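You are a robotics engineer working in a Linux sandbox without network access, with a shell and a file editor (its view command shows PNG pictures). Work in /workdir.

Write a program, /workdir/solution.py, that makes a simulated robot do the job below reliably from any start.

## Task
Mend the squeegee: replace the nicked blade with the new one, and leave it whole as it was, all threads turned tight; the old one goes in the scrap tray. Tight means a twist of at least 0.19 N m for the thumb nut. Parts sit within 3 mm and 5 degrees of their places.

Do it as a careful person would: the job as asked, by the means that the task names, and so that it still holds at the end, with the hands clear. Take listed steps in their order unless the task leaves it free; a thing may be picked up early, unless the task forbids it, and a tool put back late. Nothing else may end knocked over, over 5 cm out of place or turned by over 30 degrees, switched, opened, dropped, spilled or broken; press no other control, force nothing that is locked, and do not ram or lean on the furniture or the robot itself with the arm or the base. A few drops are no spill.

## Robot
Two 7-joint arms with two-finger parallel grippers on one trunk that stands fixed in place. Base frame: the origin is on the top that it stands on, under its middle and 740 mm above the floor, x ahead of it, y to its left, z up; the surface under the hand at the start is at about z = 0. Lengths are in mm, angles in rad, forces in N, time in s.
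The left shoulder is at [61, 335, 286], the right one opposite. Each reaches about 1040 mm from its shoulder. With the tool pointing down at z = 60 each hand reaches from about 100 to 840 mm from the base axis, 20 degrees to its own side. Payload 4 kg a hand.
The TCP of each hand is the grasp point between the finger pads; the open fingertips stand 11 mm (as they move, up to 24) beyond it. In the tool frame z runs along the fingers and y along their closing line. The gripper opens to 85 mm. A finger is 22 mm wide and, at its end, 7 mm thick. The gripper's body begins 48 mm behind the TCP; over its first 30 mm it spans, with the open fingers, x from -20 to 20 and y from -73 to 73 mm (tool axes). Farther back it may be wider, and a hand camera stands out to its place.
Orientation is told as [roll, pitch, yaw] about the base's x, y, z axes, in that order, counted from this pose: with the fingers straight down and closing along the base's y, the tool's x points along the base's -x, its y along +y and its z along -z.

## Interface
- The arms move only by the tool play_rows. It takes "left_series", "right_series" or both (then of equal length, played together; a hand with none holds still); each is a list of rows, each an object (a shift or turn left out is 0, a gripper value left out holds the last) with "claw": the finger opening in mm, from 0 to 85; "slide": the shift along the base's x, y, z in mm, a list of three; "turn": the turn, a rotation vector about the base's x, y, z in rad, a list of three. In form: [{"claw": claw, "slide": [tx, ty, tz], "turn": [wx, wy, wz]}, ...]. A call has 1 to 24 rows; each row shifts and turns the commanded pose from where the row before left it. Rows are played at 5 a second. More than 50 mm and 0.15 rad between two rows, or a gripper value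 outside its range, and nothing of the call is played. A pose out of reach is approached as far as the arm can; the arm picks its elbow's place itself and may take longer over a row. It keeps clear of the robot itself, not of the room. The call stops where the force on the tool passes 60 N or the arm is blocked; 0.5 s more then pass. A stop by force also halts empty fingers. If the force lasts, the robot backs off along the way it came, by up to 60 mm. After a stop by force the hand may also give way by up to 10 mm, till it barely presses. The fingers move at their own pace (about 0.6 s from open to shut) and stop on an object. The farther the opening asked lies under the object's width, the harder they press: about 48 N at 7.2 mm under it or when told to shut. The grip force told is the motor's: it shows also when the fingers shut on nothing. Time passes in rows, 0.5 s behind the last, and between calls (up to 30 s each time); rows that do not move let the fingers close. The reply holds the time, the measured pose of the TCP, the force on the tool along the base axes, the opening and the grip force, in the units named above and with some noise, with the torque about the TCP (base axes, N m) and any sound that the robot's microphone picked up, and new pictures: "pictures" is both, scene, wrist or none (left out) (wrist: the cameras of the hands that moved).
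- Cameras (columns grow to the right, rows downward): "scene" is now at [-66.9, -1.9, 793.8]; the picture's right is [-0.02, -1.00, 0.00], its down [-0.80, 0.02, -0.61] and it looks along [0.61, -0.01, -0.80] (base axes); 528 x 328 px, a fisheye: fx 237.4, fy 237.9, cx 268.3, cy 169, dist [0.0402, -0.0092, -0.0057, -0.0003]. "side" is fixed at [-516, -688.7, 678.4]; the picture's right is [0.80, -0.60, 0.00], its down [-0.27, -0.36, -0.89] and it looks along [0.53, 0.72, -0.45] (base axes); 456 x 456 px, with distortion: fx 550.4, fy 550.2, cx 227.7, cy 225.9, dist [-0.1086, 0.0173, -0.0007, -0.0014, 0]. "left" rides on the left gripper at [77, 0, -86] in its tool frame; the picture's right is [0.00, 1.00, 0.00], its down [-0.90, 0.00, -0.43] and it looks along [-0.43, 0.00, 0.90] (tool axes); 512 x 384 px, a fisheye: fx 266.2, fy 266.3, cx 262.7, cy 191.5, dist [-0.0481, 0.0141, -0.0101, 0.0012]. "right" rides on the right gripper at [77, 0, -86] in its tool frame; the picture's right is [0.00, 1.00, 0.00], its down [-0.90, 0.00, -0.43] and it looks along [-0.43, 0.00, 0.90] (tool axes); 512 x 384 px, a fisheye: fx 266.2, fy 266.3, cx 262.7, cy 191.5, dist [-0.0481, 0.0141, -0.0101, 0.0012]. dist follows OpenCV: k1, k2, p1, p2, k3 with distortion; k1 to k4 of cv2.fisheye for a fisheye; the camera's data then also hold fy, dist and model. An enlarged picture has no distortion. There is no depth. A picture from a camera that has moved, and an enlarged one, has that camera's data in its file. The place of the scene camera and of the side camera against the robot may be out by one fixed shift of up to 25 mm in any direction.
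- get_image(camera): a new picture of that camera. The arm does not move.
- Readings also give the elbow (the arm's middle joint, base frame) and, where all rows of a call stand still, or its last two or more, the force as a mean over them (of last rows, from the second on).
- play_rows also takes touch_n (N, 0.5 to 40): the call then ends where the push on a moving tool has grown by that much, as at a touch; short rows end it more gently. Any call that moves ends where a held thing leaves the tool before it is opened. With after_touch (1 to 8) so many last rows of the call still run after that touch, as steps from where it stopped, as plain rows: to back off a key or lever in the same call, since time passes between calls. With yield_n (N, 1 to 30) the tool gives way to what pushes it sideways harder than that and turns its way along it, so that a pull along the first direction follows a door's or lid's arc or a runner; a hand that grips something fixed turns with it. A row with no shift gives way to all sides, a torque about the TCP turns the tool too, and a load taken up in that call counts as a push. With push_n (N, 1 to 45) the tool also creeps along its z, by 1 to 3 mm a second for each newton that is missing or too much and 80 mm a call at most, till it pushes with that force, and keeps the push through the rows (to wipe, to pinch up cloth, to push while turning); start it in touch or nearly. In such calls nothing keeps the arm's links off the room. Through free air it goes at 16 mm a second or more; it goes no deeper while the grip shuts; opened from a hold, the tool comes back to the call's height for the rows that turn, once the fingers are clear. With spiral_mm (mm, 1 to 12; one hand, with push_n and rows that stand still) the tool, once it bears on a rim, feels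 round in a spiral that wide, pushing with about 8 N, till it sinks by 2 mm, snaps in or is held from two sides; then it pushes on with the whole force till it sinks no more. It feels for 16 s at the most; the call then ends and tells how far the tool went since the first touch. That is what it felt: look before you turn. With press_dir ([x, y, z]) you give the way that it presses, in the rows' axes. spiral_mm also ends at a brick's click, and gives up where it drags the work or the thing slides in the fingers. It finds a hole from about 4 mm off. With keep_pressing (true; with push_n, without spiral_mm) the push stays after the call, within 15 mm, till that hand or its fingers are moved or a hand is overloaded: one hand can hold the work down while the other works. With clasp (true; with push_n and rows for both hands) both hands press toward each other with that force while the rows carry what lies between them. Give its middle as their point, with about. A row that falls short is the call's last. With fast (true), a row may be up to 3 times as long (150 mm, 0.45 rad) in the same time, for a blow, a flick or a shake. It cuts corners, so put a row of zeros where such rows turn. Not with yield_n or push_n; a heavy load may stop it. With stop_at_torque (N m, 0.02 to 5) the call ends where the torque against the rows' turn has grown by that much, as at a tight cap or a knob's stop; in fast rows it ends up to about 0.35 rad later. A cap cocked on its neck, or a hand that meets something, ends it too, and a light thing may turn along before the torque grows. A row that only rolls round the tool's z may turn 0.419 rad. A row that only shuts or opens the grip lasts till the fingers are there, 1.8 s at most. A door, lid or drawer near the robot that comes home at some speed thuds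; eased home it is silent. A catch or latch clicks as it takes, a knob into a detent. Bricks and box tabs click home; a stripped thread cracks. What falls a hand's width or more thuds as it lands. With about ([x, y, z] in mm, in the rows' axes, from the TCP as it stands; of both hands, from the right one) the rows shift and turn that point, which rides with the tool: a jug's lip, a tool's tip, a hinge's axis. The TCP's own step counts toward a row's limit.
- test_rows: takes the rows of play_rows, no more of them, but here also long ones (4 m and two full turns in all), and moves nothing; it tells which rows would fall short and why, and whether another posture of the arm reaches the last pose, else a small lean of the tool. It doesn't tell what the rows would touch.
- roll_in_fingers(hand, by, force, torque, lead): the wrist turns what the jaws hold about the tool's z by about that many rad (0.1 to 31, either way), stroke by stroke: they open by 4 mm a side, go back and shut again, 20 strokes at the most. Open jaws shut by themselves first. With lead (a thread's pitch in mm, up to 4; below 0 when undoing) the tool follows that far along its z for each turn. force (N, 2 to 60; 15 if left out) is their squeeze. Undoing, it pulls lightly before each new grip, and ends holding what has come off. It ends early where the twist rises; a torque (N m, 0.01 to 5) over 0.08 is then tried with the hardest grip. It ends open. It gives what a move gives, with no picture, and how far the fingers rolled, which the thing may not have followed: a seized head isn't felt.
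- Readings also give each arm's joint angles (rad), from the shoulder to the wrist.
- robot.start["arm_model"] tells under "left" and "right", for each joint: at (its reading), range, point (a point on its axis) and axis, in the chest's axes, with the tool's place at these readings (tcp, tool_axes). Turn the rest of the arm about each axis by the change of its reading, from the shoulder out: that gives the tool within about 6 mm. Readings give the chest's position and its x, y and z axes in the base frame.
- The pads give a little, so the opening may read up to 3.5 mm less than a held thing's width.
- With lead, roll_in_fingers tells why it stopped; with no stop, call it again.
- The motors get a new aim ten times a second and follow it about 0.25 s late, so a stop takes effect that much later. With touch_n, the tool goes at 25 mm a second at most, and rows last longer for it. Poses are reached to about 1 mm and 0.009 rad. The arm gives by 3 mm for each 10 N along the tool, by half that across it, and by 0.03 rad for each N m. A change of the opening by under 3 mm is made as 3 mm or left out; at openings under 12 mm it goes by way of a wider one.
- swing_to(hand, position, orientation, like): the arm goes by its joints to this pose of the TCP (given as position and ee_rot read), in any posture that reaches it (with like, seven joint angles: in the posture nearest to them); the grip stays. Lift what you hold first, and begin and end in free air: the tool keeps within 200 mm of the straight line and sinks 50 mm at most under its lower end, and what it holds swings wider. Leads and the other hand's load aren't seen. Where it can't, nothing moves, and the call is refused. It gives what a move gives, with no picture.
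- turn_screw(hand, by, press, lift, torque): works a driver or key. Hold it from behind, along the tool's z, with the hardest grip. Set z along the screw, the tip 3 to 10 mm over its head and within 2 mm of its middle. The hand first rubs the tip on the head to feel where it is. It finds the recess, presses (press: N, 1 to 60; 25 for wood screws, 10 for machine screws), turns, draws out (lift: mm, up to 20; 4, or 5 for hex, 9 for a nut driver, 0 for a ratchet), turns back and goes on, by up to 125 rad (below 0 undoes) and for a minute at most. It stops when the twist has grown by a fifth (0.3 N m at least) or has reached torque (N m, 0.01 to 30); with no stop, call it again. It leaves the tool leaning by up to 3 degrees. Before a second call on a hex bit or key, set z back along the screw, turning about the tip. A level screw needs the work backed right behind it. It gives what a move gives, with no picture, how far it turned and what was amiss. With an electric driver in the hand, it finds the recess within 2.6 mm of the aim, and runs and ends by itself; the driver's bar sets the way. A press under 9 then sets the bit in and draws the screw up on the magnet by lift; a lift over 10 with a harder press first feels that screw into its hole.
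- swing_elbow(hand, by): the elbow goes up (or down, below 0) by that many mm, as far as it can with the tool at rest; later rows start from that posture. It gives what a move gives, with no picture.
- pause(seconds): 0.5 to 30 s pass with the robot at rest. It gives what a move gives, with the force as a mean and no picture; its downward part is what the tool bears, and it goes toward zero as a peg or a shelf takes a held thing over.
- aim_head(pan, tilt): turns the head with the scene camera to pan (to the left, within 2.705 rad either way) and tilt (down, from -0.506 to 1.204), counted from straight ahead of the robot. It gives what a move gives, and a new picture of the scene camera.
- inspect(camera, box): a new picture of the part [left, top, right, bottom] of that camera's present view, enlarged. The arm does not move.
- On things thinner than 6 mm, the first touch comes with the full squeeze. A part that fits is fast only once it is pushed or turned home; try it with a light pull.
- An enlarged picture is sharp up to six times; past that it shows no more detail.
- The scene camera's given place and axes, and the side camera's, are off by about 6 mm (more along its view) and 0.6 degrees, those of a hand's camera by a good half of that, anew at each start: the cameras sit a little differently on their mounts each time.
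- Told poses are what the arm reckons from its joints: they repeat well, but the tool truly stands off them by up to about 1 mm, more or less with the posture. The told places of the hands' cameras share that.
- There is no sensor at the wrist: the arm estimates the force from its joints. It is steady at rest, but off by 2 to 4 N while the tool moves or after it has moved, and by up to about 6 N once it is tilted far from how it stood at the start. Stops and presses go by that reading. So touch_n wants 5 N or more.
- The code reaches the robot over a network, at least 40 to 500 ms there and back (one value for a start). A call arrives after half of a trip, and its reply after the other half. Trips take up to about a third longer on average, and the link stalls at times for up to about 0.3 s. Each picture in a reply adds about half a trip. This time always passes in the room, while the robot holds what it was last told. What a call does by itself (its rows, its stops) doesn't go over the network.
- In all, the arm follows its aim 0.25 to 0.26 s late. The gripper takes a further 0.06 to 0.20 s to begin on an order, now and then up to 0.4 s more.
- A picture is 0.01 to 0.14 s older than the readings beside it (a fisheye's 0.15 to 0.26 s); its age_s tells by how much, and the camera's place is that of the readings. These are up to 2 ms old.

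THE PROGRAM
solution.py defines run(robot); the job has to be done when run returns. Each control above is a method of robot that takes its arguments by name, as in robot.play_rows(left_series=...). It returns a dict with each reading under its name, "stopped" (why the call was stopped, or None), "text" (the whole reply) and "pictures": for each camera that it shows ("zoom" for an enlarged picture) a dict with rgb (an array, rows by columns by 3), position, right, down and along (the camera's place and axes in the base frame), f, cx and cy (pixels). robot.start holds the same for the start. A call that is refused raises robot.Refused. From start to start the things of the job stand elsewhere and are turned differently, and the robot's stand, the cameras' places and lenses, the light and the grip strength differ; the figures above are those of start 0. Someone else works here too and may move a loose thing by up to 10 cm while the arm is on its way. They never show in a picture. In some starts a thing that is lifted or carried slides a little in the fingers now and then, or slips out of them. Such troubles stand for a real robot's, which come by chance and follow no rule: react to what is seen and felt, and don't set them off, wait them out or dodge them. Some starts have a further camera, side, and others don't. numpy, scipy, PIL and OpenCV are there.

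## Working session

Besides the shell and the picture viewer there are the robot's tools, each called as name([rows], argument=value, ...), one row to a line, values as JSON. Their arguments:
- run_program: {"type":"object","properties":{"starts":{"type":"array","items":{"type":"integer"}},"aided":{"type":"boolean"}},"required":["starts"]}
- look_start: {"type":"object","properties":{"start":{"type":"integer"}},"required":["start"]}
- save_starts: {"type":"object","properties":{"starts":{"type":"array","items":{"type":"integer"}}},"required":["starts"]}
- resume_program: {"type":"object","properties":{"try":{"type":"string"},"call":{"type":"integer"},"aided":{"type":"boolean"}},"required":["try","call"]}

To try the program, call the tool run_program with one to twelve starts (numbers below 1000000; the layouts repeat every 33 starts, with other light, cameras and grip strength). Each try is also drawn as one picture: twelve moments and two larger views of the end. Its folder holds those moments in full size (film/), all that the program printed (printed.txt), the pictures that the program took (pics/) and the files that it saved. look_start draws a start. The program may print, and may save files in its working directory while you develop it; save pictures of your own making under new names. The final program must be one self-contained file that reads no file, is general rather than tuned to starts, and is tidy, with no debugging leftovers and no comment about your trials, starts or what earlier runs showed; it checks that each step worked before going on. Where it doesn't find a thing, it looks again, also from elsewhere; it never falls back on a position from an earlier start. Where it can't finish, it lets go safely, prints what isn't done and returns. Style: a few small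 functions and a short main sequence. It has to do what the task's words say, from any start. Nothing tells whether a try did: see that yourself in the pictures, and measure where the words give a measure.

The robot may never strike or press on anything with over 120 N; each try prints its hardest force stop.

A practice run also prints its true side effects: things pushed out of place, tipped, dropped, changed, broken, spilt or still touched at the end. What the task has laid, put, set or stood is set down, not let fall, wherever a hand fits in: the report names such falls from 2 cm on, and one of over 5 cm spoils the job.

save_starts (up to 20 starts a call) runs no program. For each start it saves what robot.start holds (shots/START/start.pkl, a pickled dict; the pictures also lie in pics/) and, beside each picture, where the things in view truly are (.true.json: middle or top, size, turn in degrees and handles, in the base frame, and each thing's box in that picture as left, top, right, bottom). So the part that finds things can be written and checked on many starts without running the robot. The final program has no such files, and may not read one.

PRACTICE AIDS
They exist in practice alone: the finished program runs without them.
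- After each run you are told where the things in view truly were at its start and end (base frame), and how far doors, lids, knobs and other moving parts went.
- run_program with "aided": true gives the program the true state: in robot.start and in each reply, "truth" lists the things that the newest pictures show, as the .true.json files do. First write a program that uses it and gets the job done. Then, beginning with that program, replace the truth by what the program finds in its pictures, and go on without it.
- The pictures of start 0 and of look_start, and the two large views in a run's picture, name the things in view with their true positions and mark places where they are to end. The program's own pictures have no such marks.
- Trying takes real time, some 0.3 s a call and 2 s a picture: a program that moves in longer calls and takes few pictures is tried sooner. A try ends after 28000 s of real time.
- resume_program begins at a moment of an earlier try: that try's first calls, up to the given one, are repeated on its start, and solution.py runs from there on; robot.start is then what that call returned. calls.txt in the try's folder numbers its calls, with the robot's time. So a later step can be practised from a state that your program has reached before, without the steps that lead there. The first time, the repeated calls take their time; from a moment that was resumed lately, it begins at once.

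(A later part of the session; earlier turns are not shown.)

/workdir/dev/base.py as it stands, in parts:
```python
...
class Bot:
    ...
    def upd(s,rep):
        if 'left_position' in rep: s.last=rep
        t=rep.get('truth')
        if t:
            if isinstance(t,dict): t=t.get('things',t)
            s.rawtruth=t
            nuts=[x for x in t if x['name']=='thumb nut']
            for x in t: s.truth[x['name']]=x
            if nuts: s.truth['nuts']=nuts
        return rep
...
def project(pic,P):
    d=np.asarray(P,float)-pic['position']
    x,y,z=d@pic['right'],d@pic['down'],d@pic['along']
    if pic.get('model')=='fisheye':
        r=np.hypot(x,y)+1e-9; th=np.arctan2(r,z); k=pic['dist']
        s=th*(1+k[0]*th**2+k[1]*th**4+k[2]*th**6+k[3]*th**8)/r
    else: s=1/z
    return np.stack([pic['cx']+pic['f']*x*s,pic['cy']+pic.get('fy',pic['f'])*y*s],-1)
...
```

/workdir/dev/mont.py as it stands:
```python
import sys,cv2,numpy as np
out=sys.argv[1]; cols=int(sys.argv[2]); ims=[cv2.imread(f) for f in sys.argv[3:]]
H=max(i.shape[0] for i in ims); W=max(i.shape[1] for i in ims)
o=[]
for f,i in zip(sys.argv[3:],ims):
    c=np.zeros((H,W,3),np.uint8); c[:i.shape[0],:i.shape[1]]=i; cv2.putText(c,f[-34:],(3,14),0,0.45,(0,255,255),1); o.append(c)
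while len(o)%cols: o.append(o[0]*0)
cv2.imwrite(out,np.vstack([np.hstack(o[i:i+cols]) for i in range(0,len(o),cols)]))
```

run_program(starts=[18,51,7], aided=true)

```text
start 18: the program ran to its end; ended at 58 s after 38 calls; force stops 0; side effects: none; picture: runs/012_start18/film.png
truly, at the start (base frame, mm): squeegee handle middle [380.0, 36.0, 18.0], turned -98.0 degrees; new blade middle [385.0, 289.0, 17.0], turned -89.0 degrees; clamp bar middle [348.0, 41.0, 25.0], turned -98.0 degrees; thumb nut middle [357.0, 103.0, 36.0], turned -98.0 degrees; thumb nut middle [339.0, -20.0, 36.0], turned -98.0 degrees; nicked blade middle [335.0, 43.0, 16.0], turned -98.0 degrees; scrap top [274.0, -258.0, 4.0], turned -95.0 degrees; leaflet middle [579.0, -10.0, 133.0], turned -89.0 degrees; scrap tray middle [274.0, -258.0, 15.0], turned -95.0 degrees; blade rest middle [385.0, 289.0, 6.0], turned -89.0 degrees; screen ink pot middle [620.0, -488.0, 65.0], turned -102.0 degrees
truly, at the end (base frame, mm): squeegee handle middle [380.0, 36.0, 18.0], turned -98.0 degrees; new blade middle [385.0, 289.0, 17.0], turned -89.0 degrees; clamp bar middle [348.0, 41.0, 25.0], turned -98.0 degrees; thumb nut middle [357.0, 103.0, 36.0], turned -98.0 degrees; thumb nut middle [339.0, -20.0, 36.0], turned -98.0 degrees; nicked blade middle [335.0, 43.0, 16.0], turned -98.0 degrees; scrap top [274.0, -258.0, 4.0], turned -95.0 degrees; scrap tray middle [274.0, -258.0, 15.0], turned -95.0 degrees; blade rest middle [385.0, 289.0, 6.0], turned -89.0 degrees; leaflet middle [579.0, -10.0, 133.0], turned -89.0 degrees
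c0 13.2 [388.7, 56.0, 129.6] [0.8, -1.4, 0.8] 85.0  TRUTH ['squeeg 380,36,18 y-98 t0', 'new bl 385,289,17 y-89 t0', 'clamp  348,41,25 y-98 t0', 'thumb  357,103,36 y-98 t0', 'thumb  339,-20,36 y-98 t0', 'nicked 335,43,16 y-98 t0', 'leafle 579,-10,133 y-89 t0', 'blade  385,289,6 y-89 t0', 'scrap  274,-258,15 y-95 t0']
c1 17.1 [367.9, 34.8, 150.5] [0.7, -0.5, -0.8] 85.0  TRUTH []
c2 21.1 [388.1, 14.4, 128.8] [0.0, -0.5, 0.1] 85.0  TRUTH []
c3 23.3 [388.5, 14.4, 219.9] [-0.2, 0.0, 0.1] 85.0  TRUTH []
m0 25.9 [199.8, -1.3, 129.3] [0.5, -0.7, -0.5] 85.0  TRUTH []
m1 27.3 [199.4, -1.4, 59.4] [-0.2, -0.3, 0.1] 85.0  TRUTH []
right hand would fall short: row 15, 16, 17 (row 15: the arm would meet the robot's body; short by 5.0 mm and 0.0 rad; no clear posture reaches the la
-1.5707963267948966 55 34 [95.7 -0.8 54.5] None
-1.5707963267948966 33 66 [100.9  -1.   32.3] None
-3.141592653589793 55 34 [100.8  -0.8  53.9] None

start 51: the program ran to its end; ended at 71 s after 38 calls; force stops 0; side effects: none; picture: runs/012_start51/film.png
truly, at the start (base frame, mm): squeegee handle middle [380.0, 36.0, 18.0], turned -98.0 degrees; new blade middle [385.0, 289.0, 17.0], turned -89.0 degrees; clamp bar middle [348.0, 41.0, 25.0], turned -98.0 degrees; thumb nut middle [357.0, 103.0, 36.0], turned -98.0 degrees; thumb nut middle [339.0, -20.0, 36.0], turned -98.0 degrees; nicked blade middle [335.0, 43.0, 16.0], turned -98.0 degrees; scrap top [274.0, -258.0, 4.0], turned -95.0 degrees; leaflet middle [579.0, -10.0, 133.0], turned -89.0 degrees; blade rest middle [385.0, 289.0, 6.0], turned -89.0 degrees; scrap tray middle [274.0, -258.0, 15.0], turned -95.0 degrees; screen ink pot middle [620.0, -488.0, 65.0], turned -102.0 degrees
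truly, at the end (base frame, mm): squeegee handle middle [380.0, 36.0, 18.0], turned -98.0 degrees; new blade middle [385.0, 289.0, 17.0], turned -89.0 degrees; clamp bar middle [348.0, 41.0, 25.0], turned -98.0 degrees; thumb nut middle [357.0, 103.0, 36.0], turned -98.0 degrees; thumb nut middle [339.0, -20.0, 36.0], turned -98.0 degrees; nicked blade middle [335.0, 43.0, 16.0], turned -98.0 degrees; scrap top [274.0, -258.0, 4.0], turned -95.0 degrees; scrap tray middle [274.0, -258.0, 15.0], turned -95.0 degrees; blade rest middle [385.0, 289.0, 6.0], turned -89.0 degrees; leaflet middle [579.0, -10.0, 133.0], turned -89.0 degrees
c0 16.8 [388.9, 55.8, 129.7] [0.9, -0.1, -1.3] 85.2  TRUTH ['squeeg 380,36,18 y-98 t0', 'new bl 385,289,17 y-89 t0', 'clamp  348,41,25 y-98 t0', 'thumb  357,103,36 y-98 t0', 'thumb  339,-20,36 y-98 t0', 'nicked 335,43,16 y-98 t0', 'leafle 579,-10,133 y-89 t0', 'blade  385,289,6 y-89 t0', 'scrap  274,-258,15 y-95 t0']
c1 21.8 [368.7, 35.4, 150.7] [0.2, -1.7, -1.3] 85.2  TRUTH []
c2 26.9 [388.9, 14.5, 129.3] [-0.5, 0.0, 0.1] 85.2  TRUTH []
c3 30.3 [388.9, 14.8, 220.3] [0.6, -0.6, 0.2] 85.2  TRUTH []
m0 34.0 [200.3, -1.3, 129.9] [0.8, -1.0, 0.5] 85.2  TRUTH []
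m1 35.8 [200.6, -0.8, 60.0] [-0.4, -0.1, -0.6] 85.2  TRUTH []
right hand would fall short: row 15, 16, 17 (row 15: the arm would meet the robot's body; short by 4.0 mm and 0.0 rad; no clear posture reaches the la
-1.5707963267948966 55 34 [96.5 -0.5 54.7] None
-1.5707963267948966 33 66 [100.6  -1.   32.5] None
-3.141592653589793 55 34 [101.1  -0.9  55.1] None

start 7: the program ran to its end; ended at 71 s after 38 calls; force stops 0; side effects: none; picture: runs/012_start7/film.png
truly, at the start (base frame, mm): squeegee handle middle [349.0, -9.0, 18.0], turned -60.0 degrees; new blade middle [334.0, 253.0, 17.0], turned -101.0 degrees; clamp bar middle [321.0, -25.0, 25.0], turned -61.0 degrees; thumb nut middle [290.0, 29.0, 36.0], turned -60.0 degrees; thumb nut middle [351.0, -79.0, 36.0], turned -60.0 degrees; nicked blade middle [309.0, -32.0, 16.0], turned -60.0 degrees; scrap top [230.0, -377.0, 4.0], turned -116.0 degrees; blade rest middle [334.0, 253.0, 6.0], turned -101.0 degrees; leaflet middle [599.0, -102.0, 133.0], turned -91.0 degrees; scrap tray middle [230.0, -377.0, 15.0], turned -116.0 degrees
truly, at the end (base frame, mm): squeegee handle middle [349.0, -9.0, 18.0], turned -60.0 degrees; new blade middle [334.0, 253.0, 17.0], turned -101.0 degrees; clamp bar middle [321.0, -25.0, 25.0], turned -61.0 degrees; thumb nut middle [290.0, 29.0, 36.0], turned -60.0 degrees; thumb nut middle [351.0, -79.0, 36.0], turned -60.0 degrees; nicked blade middle [309.0, -32.0, 16.0], turned -60.0 degrees; scrap top [230.0, -377.0, 4.0], turned -116.0 degrees; blade rest middle [334.0, 253.0, 6.0], turned -101.0 degrees; scrap tray middle [230.0, -377.0, 15.0], turned -116.0 degrees; leaflet middle [599.0, -102.0, 133.0], turned -91.0 degrees
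c0 16.5 [356.3, 13.6, 128.6] [-0.4, 0.2, 0.3] 85.3  TRUTH ['squeeg 349,-9,18 y-60 t0', 'new bl 334,253,17 y-101 t0', 'clamp  321,-25,25 y-61 t0', 'thumb  290,29,36 y-60 t0', 'thumb  351,-79,36 y-60 t0', 'nicked 309,-32,16 y-60 t0', 'leafle 599,-102,133 y-91 t0', 'blade  334,253,6 y-101 t0', 'scrap  230,-377,15 y-116 t0']
c1 22.0 [335.7, -6.4, 149.1] [-0.8, 0.7, -0.8] 85.3  TRUTH []
c2 27.4 [356.1, -26.4, 129.2] [-1.7, -0.8, 0.3] 85.3  TRUTH []
c3 30.8 [355.3, -26.7, 218.6] [-1.0, -0.9, -0.6] 85.3  TRUTH []
m0 34.9 [199.0, -1.4, 129.0] [-1.9, -0.4, -1.2] 85.3  TRUTH []
m1 36.9 [199.5, -1.1, 58.4] [-2.4, -1.3, 0.8] 85.3  TRUTH []
right hand would fall short: row 15, 16, 17 (row 15: the arm would meet the robot's body; short by 5.0 mm and 0.0 rad; no clear posture reaches the la
-1.5707963267948966 55 34 [95.  -1.5 53.8] None
-1.5707963267948966 33 66 [100.8  -0.9  31.5] None
-3.141592653589793 55 34 [101.   -1.2  54. ] None
```

```bash
cd /workdir; ls runs
```

```text
003_start1
004_start1
005_start1
006_start1
007_start1
008_start1
009_start31
010_start1
011_start1
012_start18
012_start51
012_start7
```

```bash
cd /workdir/runs/012_start18; ls film; python3 /workdir/dev/mont.py /workdir/v/a.png 3 m0.png m1.png c0.png ../012_start51/c1.png ../012_start51/c1_0.png ../012_start7/c0_1.png
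```

```text
00_0s.png
01_10s.png
02_17s.png
03_17s.png
04_23s.png
05_29s.png
06_37s.png
07_45s.png
08_51s.png
09_51s.png
10_56s.png
11_58s.png
```

View /workdir/v/a.png

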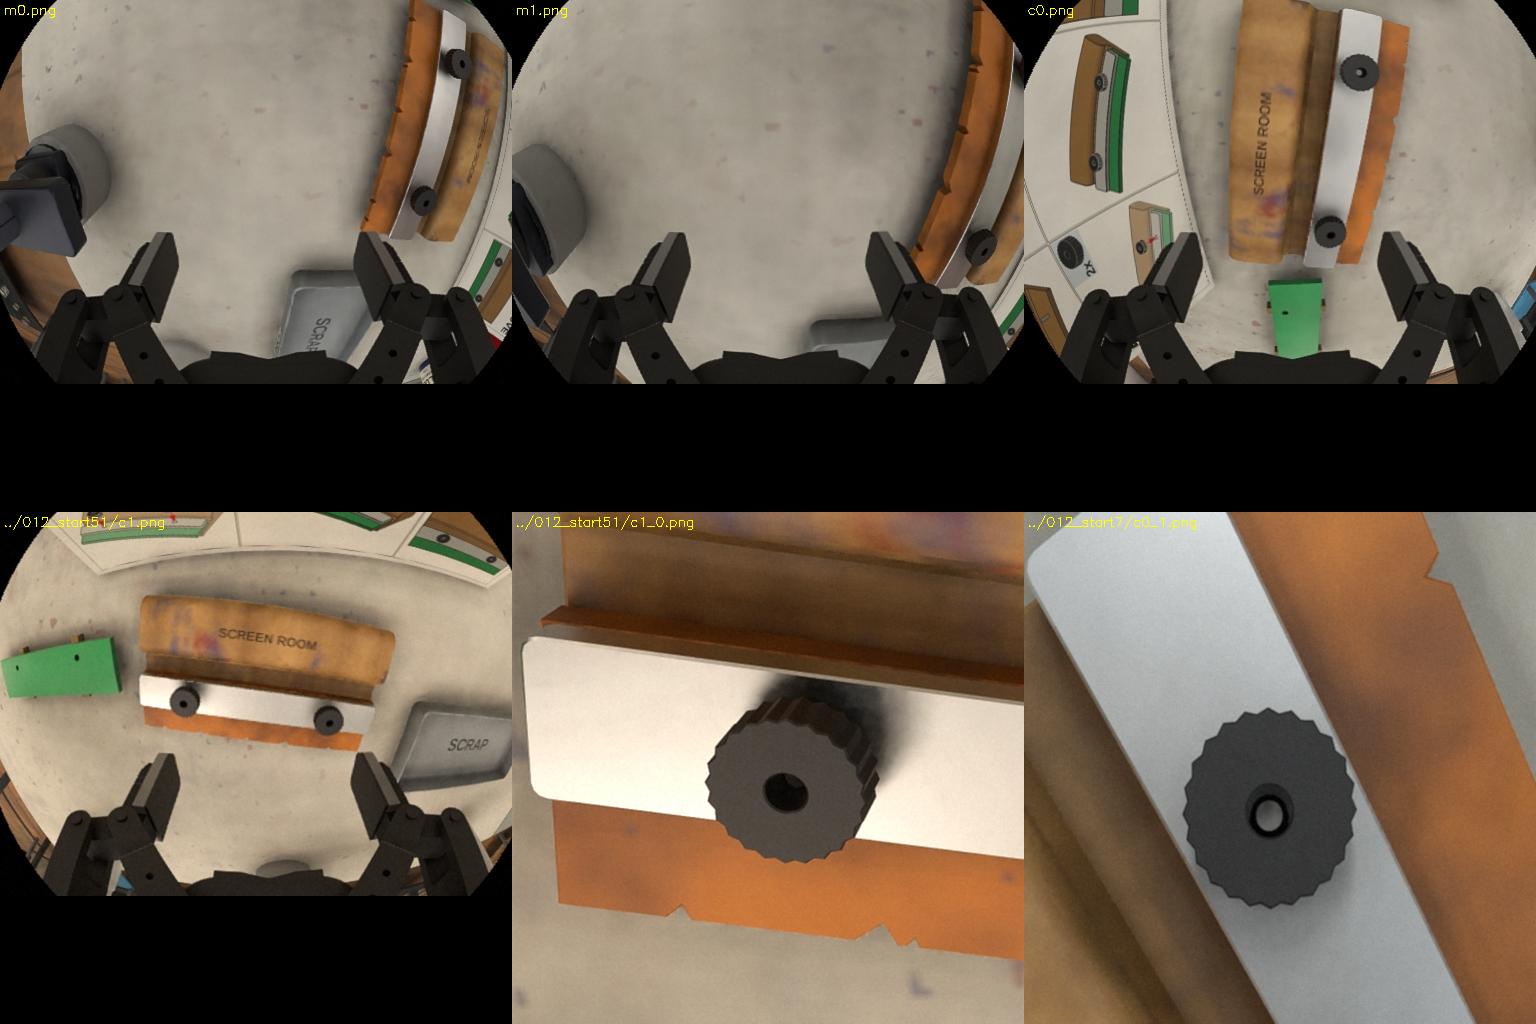

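```bash
cd /workdir; cat > /tmp/c.py <<'E'
import json,pickle,glob,sys,numpy as np,cv2
sys.path.insert(0,'dev'); from base import project
D=[];HB=[];BB=[];col={}
for s in range(33):
    T={};nuts={}
    for f in glob.glob(f'shots/{s}/pics/*.true.json'):
        for t in json.load(open(f))['things']:
            T[t['name']]=t
            if t['name']=='thumb nut': nuts[tuple(t['centre'])]=1
    n=np.array(list(nuts)); D.append(np.linalg.norm(n[0]-n[1]))
    y=np.radians(T['clamp bar']['yaw']+90); u=np.array([np.cos(y),np.sin(y),0]);v=np.array([-np.sin(y),np.cos(y),0]); o=n.mean(0)*[1,1,0]
    HB.append([(T[k]['centre']-o)@u for k in('squeegee handle','nicked blade','clamp bar')])
    p=pickle.load(open(f'shots/{s}/start.pkl','rb'))['pictures']['scene']
    def c(k,P):
        q=project(p,P).round().astype(int); x=np.log(p['rgb'][q[:,1].clip(0,327),q[:,0]].astype(float)+8)
        col.setdefault(k,[]).append(np.c_[x[:,0]-x[:,1],x[:,1]-x[:,2],np.exp(x[:,1])])
    L=np.linspace(-100,100,30)[:,None]
    c('old',o-u*29+v*L+[0,0,21]);c('wood',o+u*60+v*L+[0,0,37]);c('bar',o+v*L*.35+[0,0,29]);c('table',o+u*115+v*L)
    for k in('new blade','scrap tray'):
        y=np.radians(T[k]['yaw']); c(k,T[k]['centre']+L*[np.cos(y),np.sin(y),0])
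print(np.mean(D),np.std(D),np.mean(HB,0))
for k,v in col.items(): print(k,np.percentile(np.vstack(v),[2,10,50,90,98],axis=0).T.round(2).tolist())
E
python3 /tmp/c.py; cd runs/008_start1; python3 /workdir/dev/mont.py /workdir/v/a.png 3 studs.png studs_1.png studsb_0.png off0.png laid1_0.png bart.png
```

```text
124.01501533748572 0.35278278255645745 [ 32.92519202 -13.19699953  -0.16840732]
old [[0.04, 0.2, 0.44, 0.5, 0.53], [0.04, 0.21, 0.49, 0.66, 0.77], [70.0, 78.0, 95.0, 122.0, 162.22]]
wood [[0.12, 0.24, 0.28, 0.33, 0.37], [0.14, 0.27, 0.41, 0.48, 0.53], [75.78, 96.0, 118.0, 141.0, 155.0]]
bar [[-0.01, 0.0, 0.04, 0.2, 0.47], [-0.01, 0.01, 0.04, 0.21, 0.56], [67.34, 105.0, 203.0, 241.0, 262.0]]
table [[0.01, 0.03, 0.06, 0.13, 0.28], [0.03, 0.05, 0.11, 0.18, 0.42], [110.78, 135.0, 157.0, 176.0, 190.22]]
new blade [[-0.98, -0.9, -0.75, -0.43, 0.06], [0.05, 0.39, 0.51, 0.58, 0.62], [117.0, 127.0, 142.0, 160.0, 185.0]]
scrap tray [[-0.05, -0.03, 0.01, 0.04, 0.06], [-0.05, -0.02, 0.03, 0.06, 0.09], [95.0, 108.0, 130.0, 151.0, 166.0]]
```

View /workdir/v/a.png

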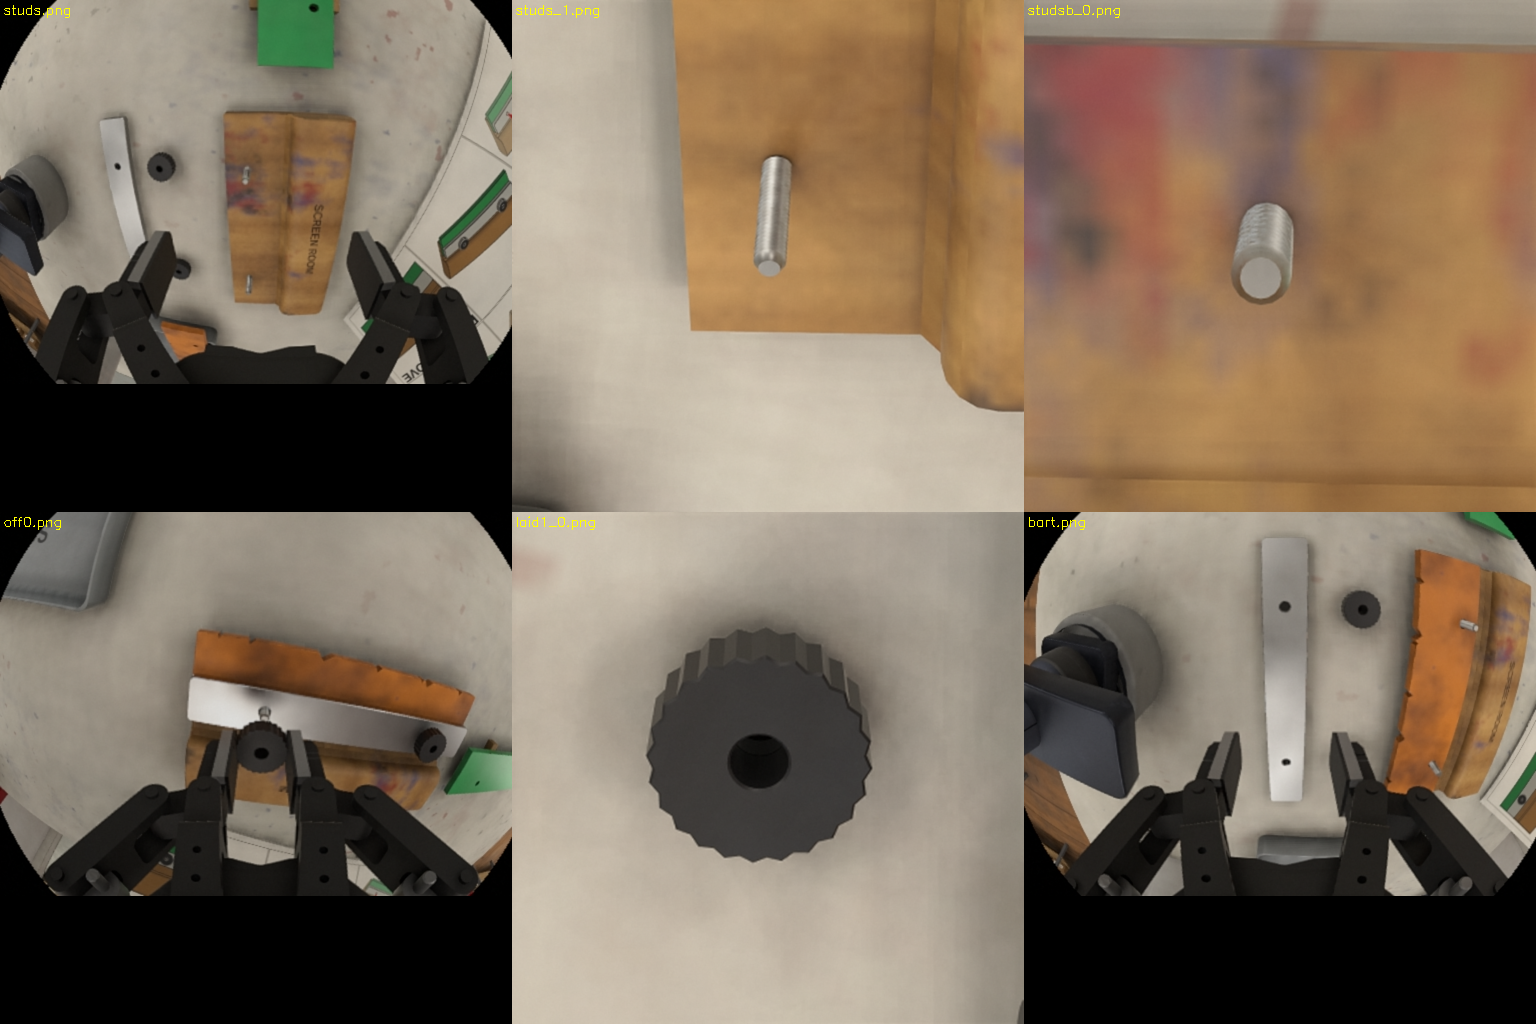

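```bash
cd /workdir; cat > dev/p1_vision.py <<'E'
"""Mend a screen-printing squeegee: swap its nicked blade for the new one.

Lengths are in mm and angles in rad; a pose is a 4 x 4 matrix in the base frame.
A part's frame lies in its underside, midway between its two holes, with y along
its length and x toward the back of the handle. A hand's frame lies at the TCP,
with z up toward the wrist, y along the closing line and x toward its camera.
"""
from dataclasses import dataclass

import cv2
import numpy as np
from scipy.optimize import least_squares
from scipy.spatial.transform import Rotation

STUDS = (-62.0, 62.0)       # where the studs stand along the handle
STUD_TOP = 37.3
LEDGE, BAR_SEAT, NUT_SEAT = 12.0, 21.0, 29.0    # undersides of the mounted parts
THREAD = 5.6                # engaged length; the pitch is 1 mm
REST_TOP, TRAY_FLOOR = 12.0, 4.0
GREEN, GREY, WOOD, ORANGE = (-3, -0.2), (-0.15, 0.17), (0.17, 3), (0.3, 3)    # log(red / green)
FLAT, LOOSE = (1, 1, 0, 0, 0, 1), (1, 1, 1, 1, 1, 1)    # the freedoms of a fitted pose


class Trouble(Exception):
    """A step did not work out."""


# ---------------------------------------------------------------- geometry

def frame(x=0.0, y=0.0, z=0.0, roll=0.0, pitch=0.0, yaw=0.0):
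    pose = np.eye(4)
    pose[:3, :3] = Rotation.from_euler("xyz", [roll, pitch, yaw]).as_matrix()
    pose[:3, 3] = x, y, z
    return pose


def wrap(angle):
    return (angle + np.pi) % (2 * np.pi) - np.pi


def numbers(pose, near_yaw=0.0):
    """x, y, z, roll, pitch and yaw of a pose, with the yaw unwound toward near_yaw."""
    roll, pitch, yaw = Rotation.from_matrix(pose[:3, :3]).as_euler("xyz")
    return np.array([*pose[:3, 3], roll, pitch, near_yaw + wrap(yaw - near_yaw)])


def apply(pose, points):
    return np.asarray(points, float) @ pose[:3, :3].T + pose[:3, 3]


def relative(origin, pose):
    return np.linalg.inv(origin) @ pose


def level(pose, z):
    """The pose laid flat at height z."""
    return frame(*pose[:2, 3], z, yaw=numbers(pose)[5])


def unit(vectors):
    return vectors / (np.linalg.norm(vectors, axis=-1, keepdims=True) + 1e-12)


# ---------------------------------------------------------------- the parts
# An outline samples upright walls: x, y, outward normal, foot z, top z, edge radius.

def wall(start, end, foot, top, radius=0.0):
    along = np.subtract(end, start)
    points = np.linspace(start, end, int(np.hypot(*along) / 6) + 12)[1:-1]
    return np.array([[*p, *unit(along[::-1] * [1, -1]), foot, top, radius] for p in points])


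def box(front, back, half, top):
    corners = [(front, -half), (back, -half), (back, half), (front, half)]
    return np.vstack([wall(corners[i - 1], corners[i], 0, top) for i in range(4)])


def ring(y, radius, foot, top, count=24):
    angles = np.linspace(0, 2 * np.pi, count, endpoint=False)
    return np.array([[radius * c, y + radius * s, c, s, foot, top, 0]
                     for c, s in zip(np.cos(angles), np.sin(angles))])


@dataclass(eq=False)
class Part:
    name: str
    front: float
    back: float
    length: float
    height: float
    colour: tuple
    outline: np.ndarray
    pose: np.ndarray = None

    @property
    def width(self):
        return self.back - self.front

    @property
    def middle(self):
        return frame((self.front + self.back) / 2)


def plate(name, front, height, colour):
    holes = [ring(y, 3.7, height, height) for y in STUDS]
    return Part(name, front, 15, 220, height, colour, np.vstack([box(front, 15, 110, height), *holes]))


def thumb_nut(name):
    return Part(name, -13, 13, 26, 15, None, ring(0, 12.7, 0.4, 14.6, 97))


def wooden_handle():
    outline = [wall((73, -108), (73, 108), 12, 24, 12),
               wall((38, -110), (72, -110), 0, 36), wall((72, 110), (38, 110), 0, 36)]
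    return Part("handle", -19, 85, 220, 20, WOOD, np.vstack(outline))


def scrap_tray():
    return Part("scrap tray", -57.5, 57.5, 270, 30, GREY, box(-57.5, 57.5, 135, 30))


# ---------------------------------------------------------------- seeing

class View:
    """A picture with its camera, and with the hand that carries the camera, if any."""

    def __init__(self, picture, mount=np.eye(4), hand=None, gap=0.0):
        self.picture, self.hand, self.gap = picture, hand, gap
        self.eye = np.eye(4)
        self.eye[:3] = np.column_stack([picture[k] for k in ("right", "down", "along", "position")])
        self.eye = self.eye @ mount
        self.fisheye = picture.get("model") == "fisheye"
        smooth = cv2.GaussianBlur(np.float32(picture["rgb"]), (0, 0), 0.7 if self.fisheye else 1.2)
        self.image = np.log(smooth + 20)

    def project(self, points, remount=np.eye(4)):
        camera = self.picture
        x, y, z = np.moveaxis(apply(np.linalg.inv(self.eye @ remount), points), -1, 0)
        scale = 1 / np.maximum(z, 1)
        if self.fisheye:
            off_axis = np.hypot(x, y) + 1e-9
            angle = np.arctan2(off_axis, z).clip(max=1.5)
            scale = angle * np.polyval([*camera["dist"][::-1], 1], angle ** 2) / off_axis
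        return np.stack([camera["cx"] + camera["f"] * x * scale,
                         camera["cy"] + camera.get("fy", camera["f"]) * y * scale], -1)

    def shows(self, points):
        """Which points lie in the picture and are not hidden by the gripper."""
        pixels = self.project(points)
        shown = ((pixels > 2) & (pixels < np.array(self.image.shape[1::-1]) - 3)).all(-1)
        shown &= unit(points - self.eye[:3, 3]) @ self.eye[:3, 2] > 0.5
        if self.hand is None:
            return shown
        eye = relative(self.hand, self.eye)[:3, 3]
        rays = apply(np.linalg.inv(self.hand), points) - eye
        for face in (12, -12):
            share = (face - eye[0]) / np.minimum(rays[..., 0], -1e-6)
            y, z = abs(eye[1] + share * rays[..., 1]), eye[2] + share * rays[..., 2]
            finger = (y > self.gap / 2 - 1) & (z > -25) & ((y < self.gap / 2 + 14) | (z > 5))
            shown &= ~((share < 1) & (finger | (z > 44)))
        return shown

    def sample(self, pixels):
        return cv2.remap(self.image, np.float32(pixels), None, cv2.INTER_LINEAR,
                         borderMode=cv2.BORDER_REPLICATE)

    def from_above(self, centre, half, z, cell):
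        """The plane at height z as a map (axis 0 is x): its points, colours and what of it is shown."""
        steps = np.arange(-(half // cell), half // cell + 1) * cell
        points = np.stack(np.meshgrid(centre[0] + steps, centre[1] + steps, z, indexing="ij"), -1)[:, :, 0]
        return points, self.sample(self.project(points)), self.shows(points)


def silhouette(outline, eye):
    """Where the walls end as seen from eye: the points, their tangents and their outward ways."""
    normals = np.c_[outline[:, 2:4], np.zeros(len(outline))]
    facing = ((eye[:2] - outline[:, :2]) * outline[:, 2:4]).sum(1) > outline[:, 6]
    points = np.c_[outline[:, :2], np.where(facing, outline[:, 4], outline[:, 5])]
    tangents = np.cross([0, 0, 1], normals)
    outward = unit(np.cross(tangents, eye - points))
    return points + outward * outline[:, 6:], outward


def match_edges(view, outline, pose, reach):
    """Pair each outline point with the best edge within reach; gives their misfits as a function."""
    points, outward = silhouette(outline, relative(pose, view.eye)[:3, 3])
    shown = view.shows(apply(pose, points))
    if not shown.any():
        return lambda pose, remount: np.zeros(0)
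    points, outward = points[shown], outward[shown]
    offsets = np.arange(-reach, reach + 0.01, 0.05)
    profiles = view.sample(view.project(apply(pose, points[:, None] + outward[:, None] * offsets[:, None])))
    slopes = np.gradient(cv2.GaussianBlur(np.exp(profiles), (9, 1), 2), 0.05, axis=1)
    strength = np.linalg.norm(slopes - 0.5 * slopes.mean(-1, keepdims=True), axis=-1)
    peaks = strength >= cv2.dilate(strength, np.ones((1, 3)))
    best = (strength * peaks * np.exp(-(offsets / reach) ** 2)).argmax(1)
    to_camera = relative(view.eye, pose)
    rays = unit(apply(to_camera, points + outward * offsets[best, None]))
    across = outward @ to_camera[:3, :3].T
    across = unit(across - rays * (across * rays).sum(1, keepdims=True))
    return lambda pose, remount: (apply(relative(view.eye @ remount, pose), points) * across).sum(1)


def fit(views, outline, pose, free=FLAT, reaches=(6, 3, 1.5), calibrate=False):
    """Fit an outline to the edges in the views.

    Gives the pose, the share of the outline that lies on edges and, with calibrate,
    the correction of the camera's mount.
    """
    scale = np.tile([1, 1, 1, 0.01, 0.01, 0.01], 2) * np.r_[free, [calibrate] * 6]
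    mount = np.eye(4)
    for reach in (*reaches, 2.0):
        misfits = [match_edges(view, outline, pose, reach) for view in views]

        def residuals(change):
            shift, remount = frame(*(change * scale)[:6]), frame(*(change * scale)[6:])
            return np.concatenate([*(misfit(pose @ shift, remount) for misfit in misfits), change / 20])

        if reach == 2.0:
            break
        change = least_squares(residuals, np.zeros(12), loss="cauchy", f_scale=reach / 5, xtol=1e-3).x * scale
        pose, mount = pose @ frame(*change[:6]), mount @ frame(*change[6:])
        for view in views:
            view.eye = view.eye @ frame(*change[6:])
    errors = abs(residuals(np.zeros(12))[:-12])
    pixel = np.linalg.norm(views[0].eye[:3, 3] - pose[:3, 3]) / views[0].picture["f"]
    return pose, (errors < max(0.5, 0.7 * pixel)).sum() / max(len(errors), len(outline) / 3), mount


def tint(image, colour):
    redness = image[..., 0] - image[..., 1]
    return (redness > colour[0]) & (redness < colour[1])


def spot_rectangle(view, part, centre, half, z, cell=2.5):
    """The likeliest place of an oblong part that lies at height z, by edges and colour: score and pose."""
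    points, image, shown = view.from_above(centre, half, z + part.height, cell)
    shown = cv2.erode(np.uint8(shown), np.ones((3, 3)))
    slopes = np.stack(np.gradient(image, axis=(0, 1)), -1) * shown[..., None, None]
    tinted = np.float32(tint(image, part.colour) * shown)
    wide, long, mid = round(part.width / 2 / cell), round(part.length / 2 / cell), len(image) // 2
    best = (0.0, None)
    for yaw in np.radians(np.arange(-90, 90, 2.0)):
        axes = frame(yaw=yaw)[:2, :2]
        across, along = np.moveaxis(np.linalg.norm(slopes @ np.float32(axes), axis=2), -1, 0)
        turn = cv2.getRotationMatrix2D((mid, mid), -np.degrees(yaw), 1)
        layers = cv2.warpAffine(cv2.merge([across - along, along - across, tinted]), turn, tinted.shape)
        edges = layers[..., :2].clip(0)
        edges = cv2.dilate(edges / (edges + 0.06), np.ones((2, 2)))
        sides, ends = cv2.blur(edges[..., 0], (2 * long, 1)), cv2.blur(edges[..., 1], (1, 2 * wide))
        score = np.roll(sides, wide, 0) * np.roll(sides, -wide, 0)
        score *= (np.roll(ends, long, 1) + np.roll(ends, -long, 1)) / 2
        score = np.cbrt(score) * cv2.blur(layers[..., 2], (2 * long - 1, 2 * wide - 1))
        if score.max() > best[0]:
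            offset = (np.array(np.unravel_index(score.argmax(), score.shape)) - mid) * cell
            best = (score.max(), frame(*centre[:2], z, yaw=yaw) @ frame(*offset) @ np.linalg.inv(part.middle))
    return best
E
cat > dev/vt.py <<'E'
import sys,pickle,json,glob,time; sys.path.insert(0,'/workdir/dev')
from p1_vision import *
np.set_printoptions(precision=2,suppress=True,linewidth=200)
def load(f,mount=np.eye(4),gap=85):
    p=pickle.load(open(f,'rb')); pos,rot=p['tool']
    return View(p,mount,frame(*pos,*rot)@frame(yaw=np.pi),gap)
def truth(s):
    T={}
    for f in glob.glob(f'/workdir/shots/{s%33}/pics/*.true.json'):
        for t in json.load(open(f))['things']:
            if 'centre' in t: T[t['name']]=frame(*t['centre'][:2],t['foot_top_z'][0],yaw=np.radians(t['yaw']+90))
    return T
def draw(view,items,k=2):
    im=cv2.resize(view.picture['rgb'][:,:,::-1],None,fx=k,fy=k,interpolation=cv2.INTER_CUBIC)
    for outline,pose in items:
        P,_=silhouette(outline,relative(pose,view.eye)[:3,3]); P=apply(pose,P)
        for q,s in zip(view.project(P),view.shows(P)):
            cv2.circle(im,tuple((((q+.5)*k-.5)*16).round().clip(-1e6,1e6).astype(int).tolist()),16,(0,0,255) if s else (255,100,0),-1,cv2.LINE_AA,4)
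    return im
def N(p):
    n=numbers(p); n[3:]=np.degrees(n[3:]); return n
E
cat > /tmp/t1.py <<'E'
import sys; sys.path.insert(0,'dev')
from vt import *
for s in (18,51,7):
    T=truth(s)
    nuts=np.vstack([ring(y,12.7,8.4,22.6,47) for y in STUDS]); bar=box(-15,15,110,8)
    for name,ol,fs in (('raw',np.vstack([bar,nuts]),['']),('bar',bar,['']),('nuts',nuts,['']),('zoom',np.vstack([bar,nuts]),['_0','_1'])):
        V=[load(f'runs/012_start{s}/c{k}{x}.pkl') for k in range(4) for x in fs]
        t=time.time(); p,q,m=fit(V,ol,T['clamp bar'],reaches=(8,5,3,1.5,1),calibrate=True)
        print(s,name,N(p),round(q,2),N(m),round(time.time()-t,1))
        if name=='raw':
            for v in V: print('    ',N(relative(p,fit([v],ol,p,(1,1,1,0,0,1),(1.5,1))[0])))
            H=wooden_handle()
            cv2.imwrite(f'v/cal{s}.png',np.vstack([np.hstack([draw(v,[(ol,p),(H.outline,level(p,0))],3)[0:850,350:1250] for v in V[i:i+2]]) for i in (0,2)]))
E
python3 /tmp/t1.py
```

```text
18 raw [346.59  39.58  21.     0.     0.    -6.57] 0.59 [-2.07  2.98  1.89  0.26  0.72 -1.56] 0.1
     [ 0.03  0.04 -0.15  0.    0.    0.2 ]
     [ 0.   -0.08  0.5   0.    0.   -0.25]
     [-0.02 -0.11 -0.1   0.    0.   -0.12]
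     [-0.09  0.03 -0.21  0.    0.    0.11]
18 bar [346.08  31.01  21.     0.     0.     4.96] 0.56 [-13.11   0.71   1.08  -1.13   5.53 -12.08] 0.1
18 nuts [347.61  42.35  21.     0.     0.   -10.67] 0.71 [ 1.94  1.94  3.1   0.11 -1.04  2.12] 0.1
18 zoom [348.41  45.08  21.     0.     0.   -14.51] 0.68 [ 5.95  1.98  2.36  0.02 -2.92  5.67] 0.1
51 raw [346.7   34.97  21.     0.     0.     0.25] 0.7 [-9.06 -0.94 -0.02  0.1   3.9  -7.82] 0.1
     [-0.01 -0.06 -0.04  0.    0.    0.02]
     [ 0.    0.06  0.08  0.    0.   -0.03]
     [-0.04 -0.09 -0.19  0.    0.   -0.04]
     [ 0.04  0.03 -0.11  0.    0.    0.05]
51 bar [350.18  17.37  21.     0.     0.    24.53] 0.65 [-32.88   4.66   2.95  -3.96  13.54 -30.42] 0.2
51 nuts [348.08  44.29  21.     0.     0.   -12.75] 0.73 [ 3.7  -2.02  0.58  0.32 -1.55  3.91] 0.1
51 zoom [347.28  37.32  21.     0.     0.    -2.81] 0.7 [-6.   -2.7   0.29  0.08  2.43 -4.92] 0.2
7 raw [318.5  -21.81  21.     0.     0.    22.91] 0.66 [ 8.85  1.17 -4.   -0.24 -2.99  5.83] 0.1
     [0.02 0.05 0.08 0.   0.   0.04]
     [-0.08 -0.03 -0.06  0.    0.   -0.02]
     [0.06 0.03 0.06 0.   0.   0.22]
     [-0.04 -0.   -0.15  0.    0.   -0.06]
7 bar [321.81 -29.09  21.     0.     0.    34.03] 0.68 [-1.73 -0.68 -4.43 -0.47  1.65 -4.42] 0.1
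7 nuts [319.59 -23.15  21.     0.     0.    25.61] 0.65 [ 5.82  1.68 -3.25  0.1  -1.83  3.33] 0.1
7 zoom [318.92 -21.37  21.     0.     0.    22.54] 0.73 [ 8.05  0.74 -3.77 -0.25 -3.02  6.19] 0.1
```

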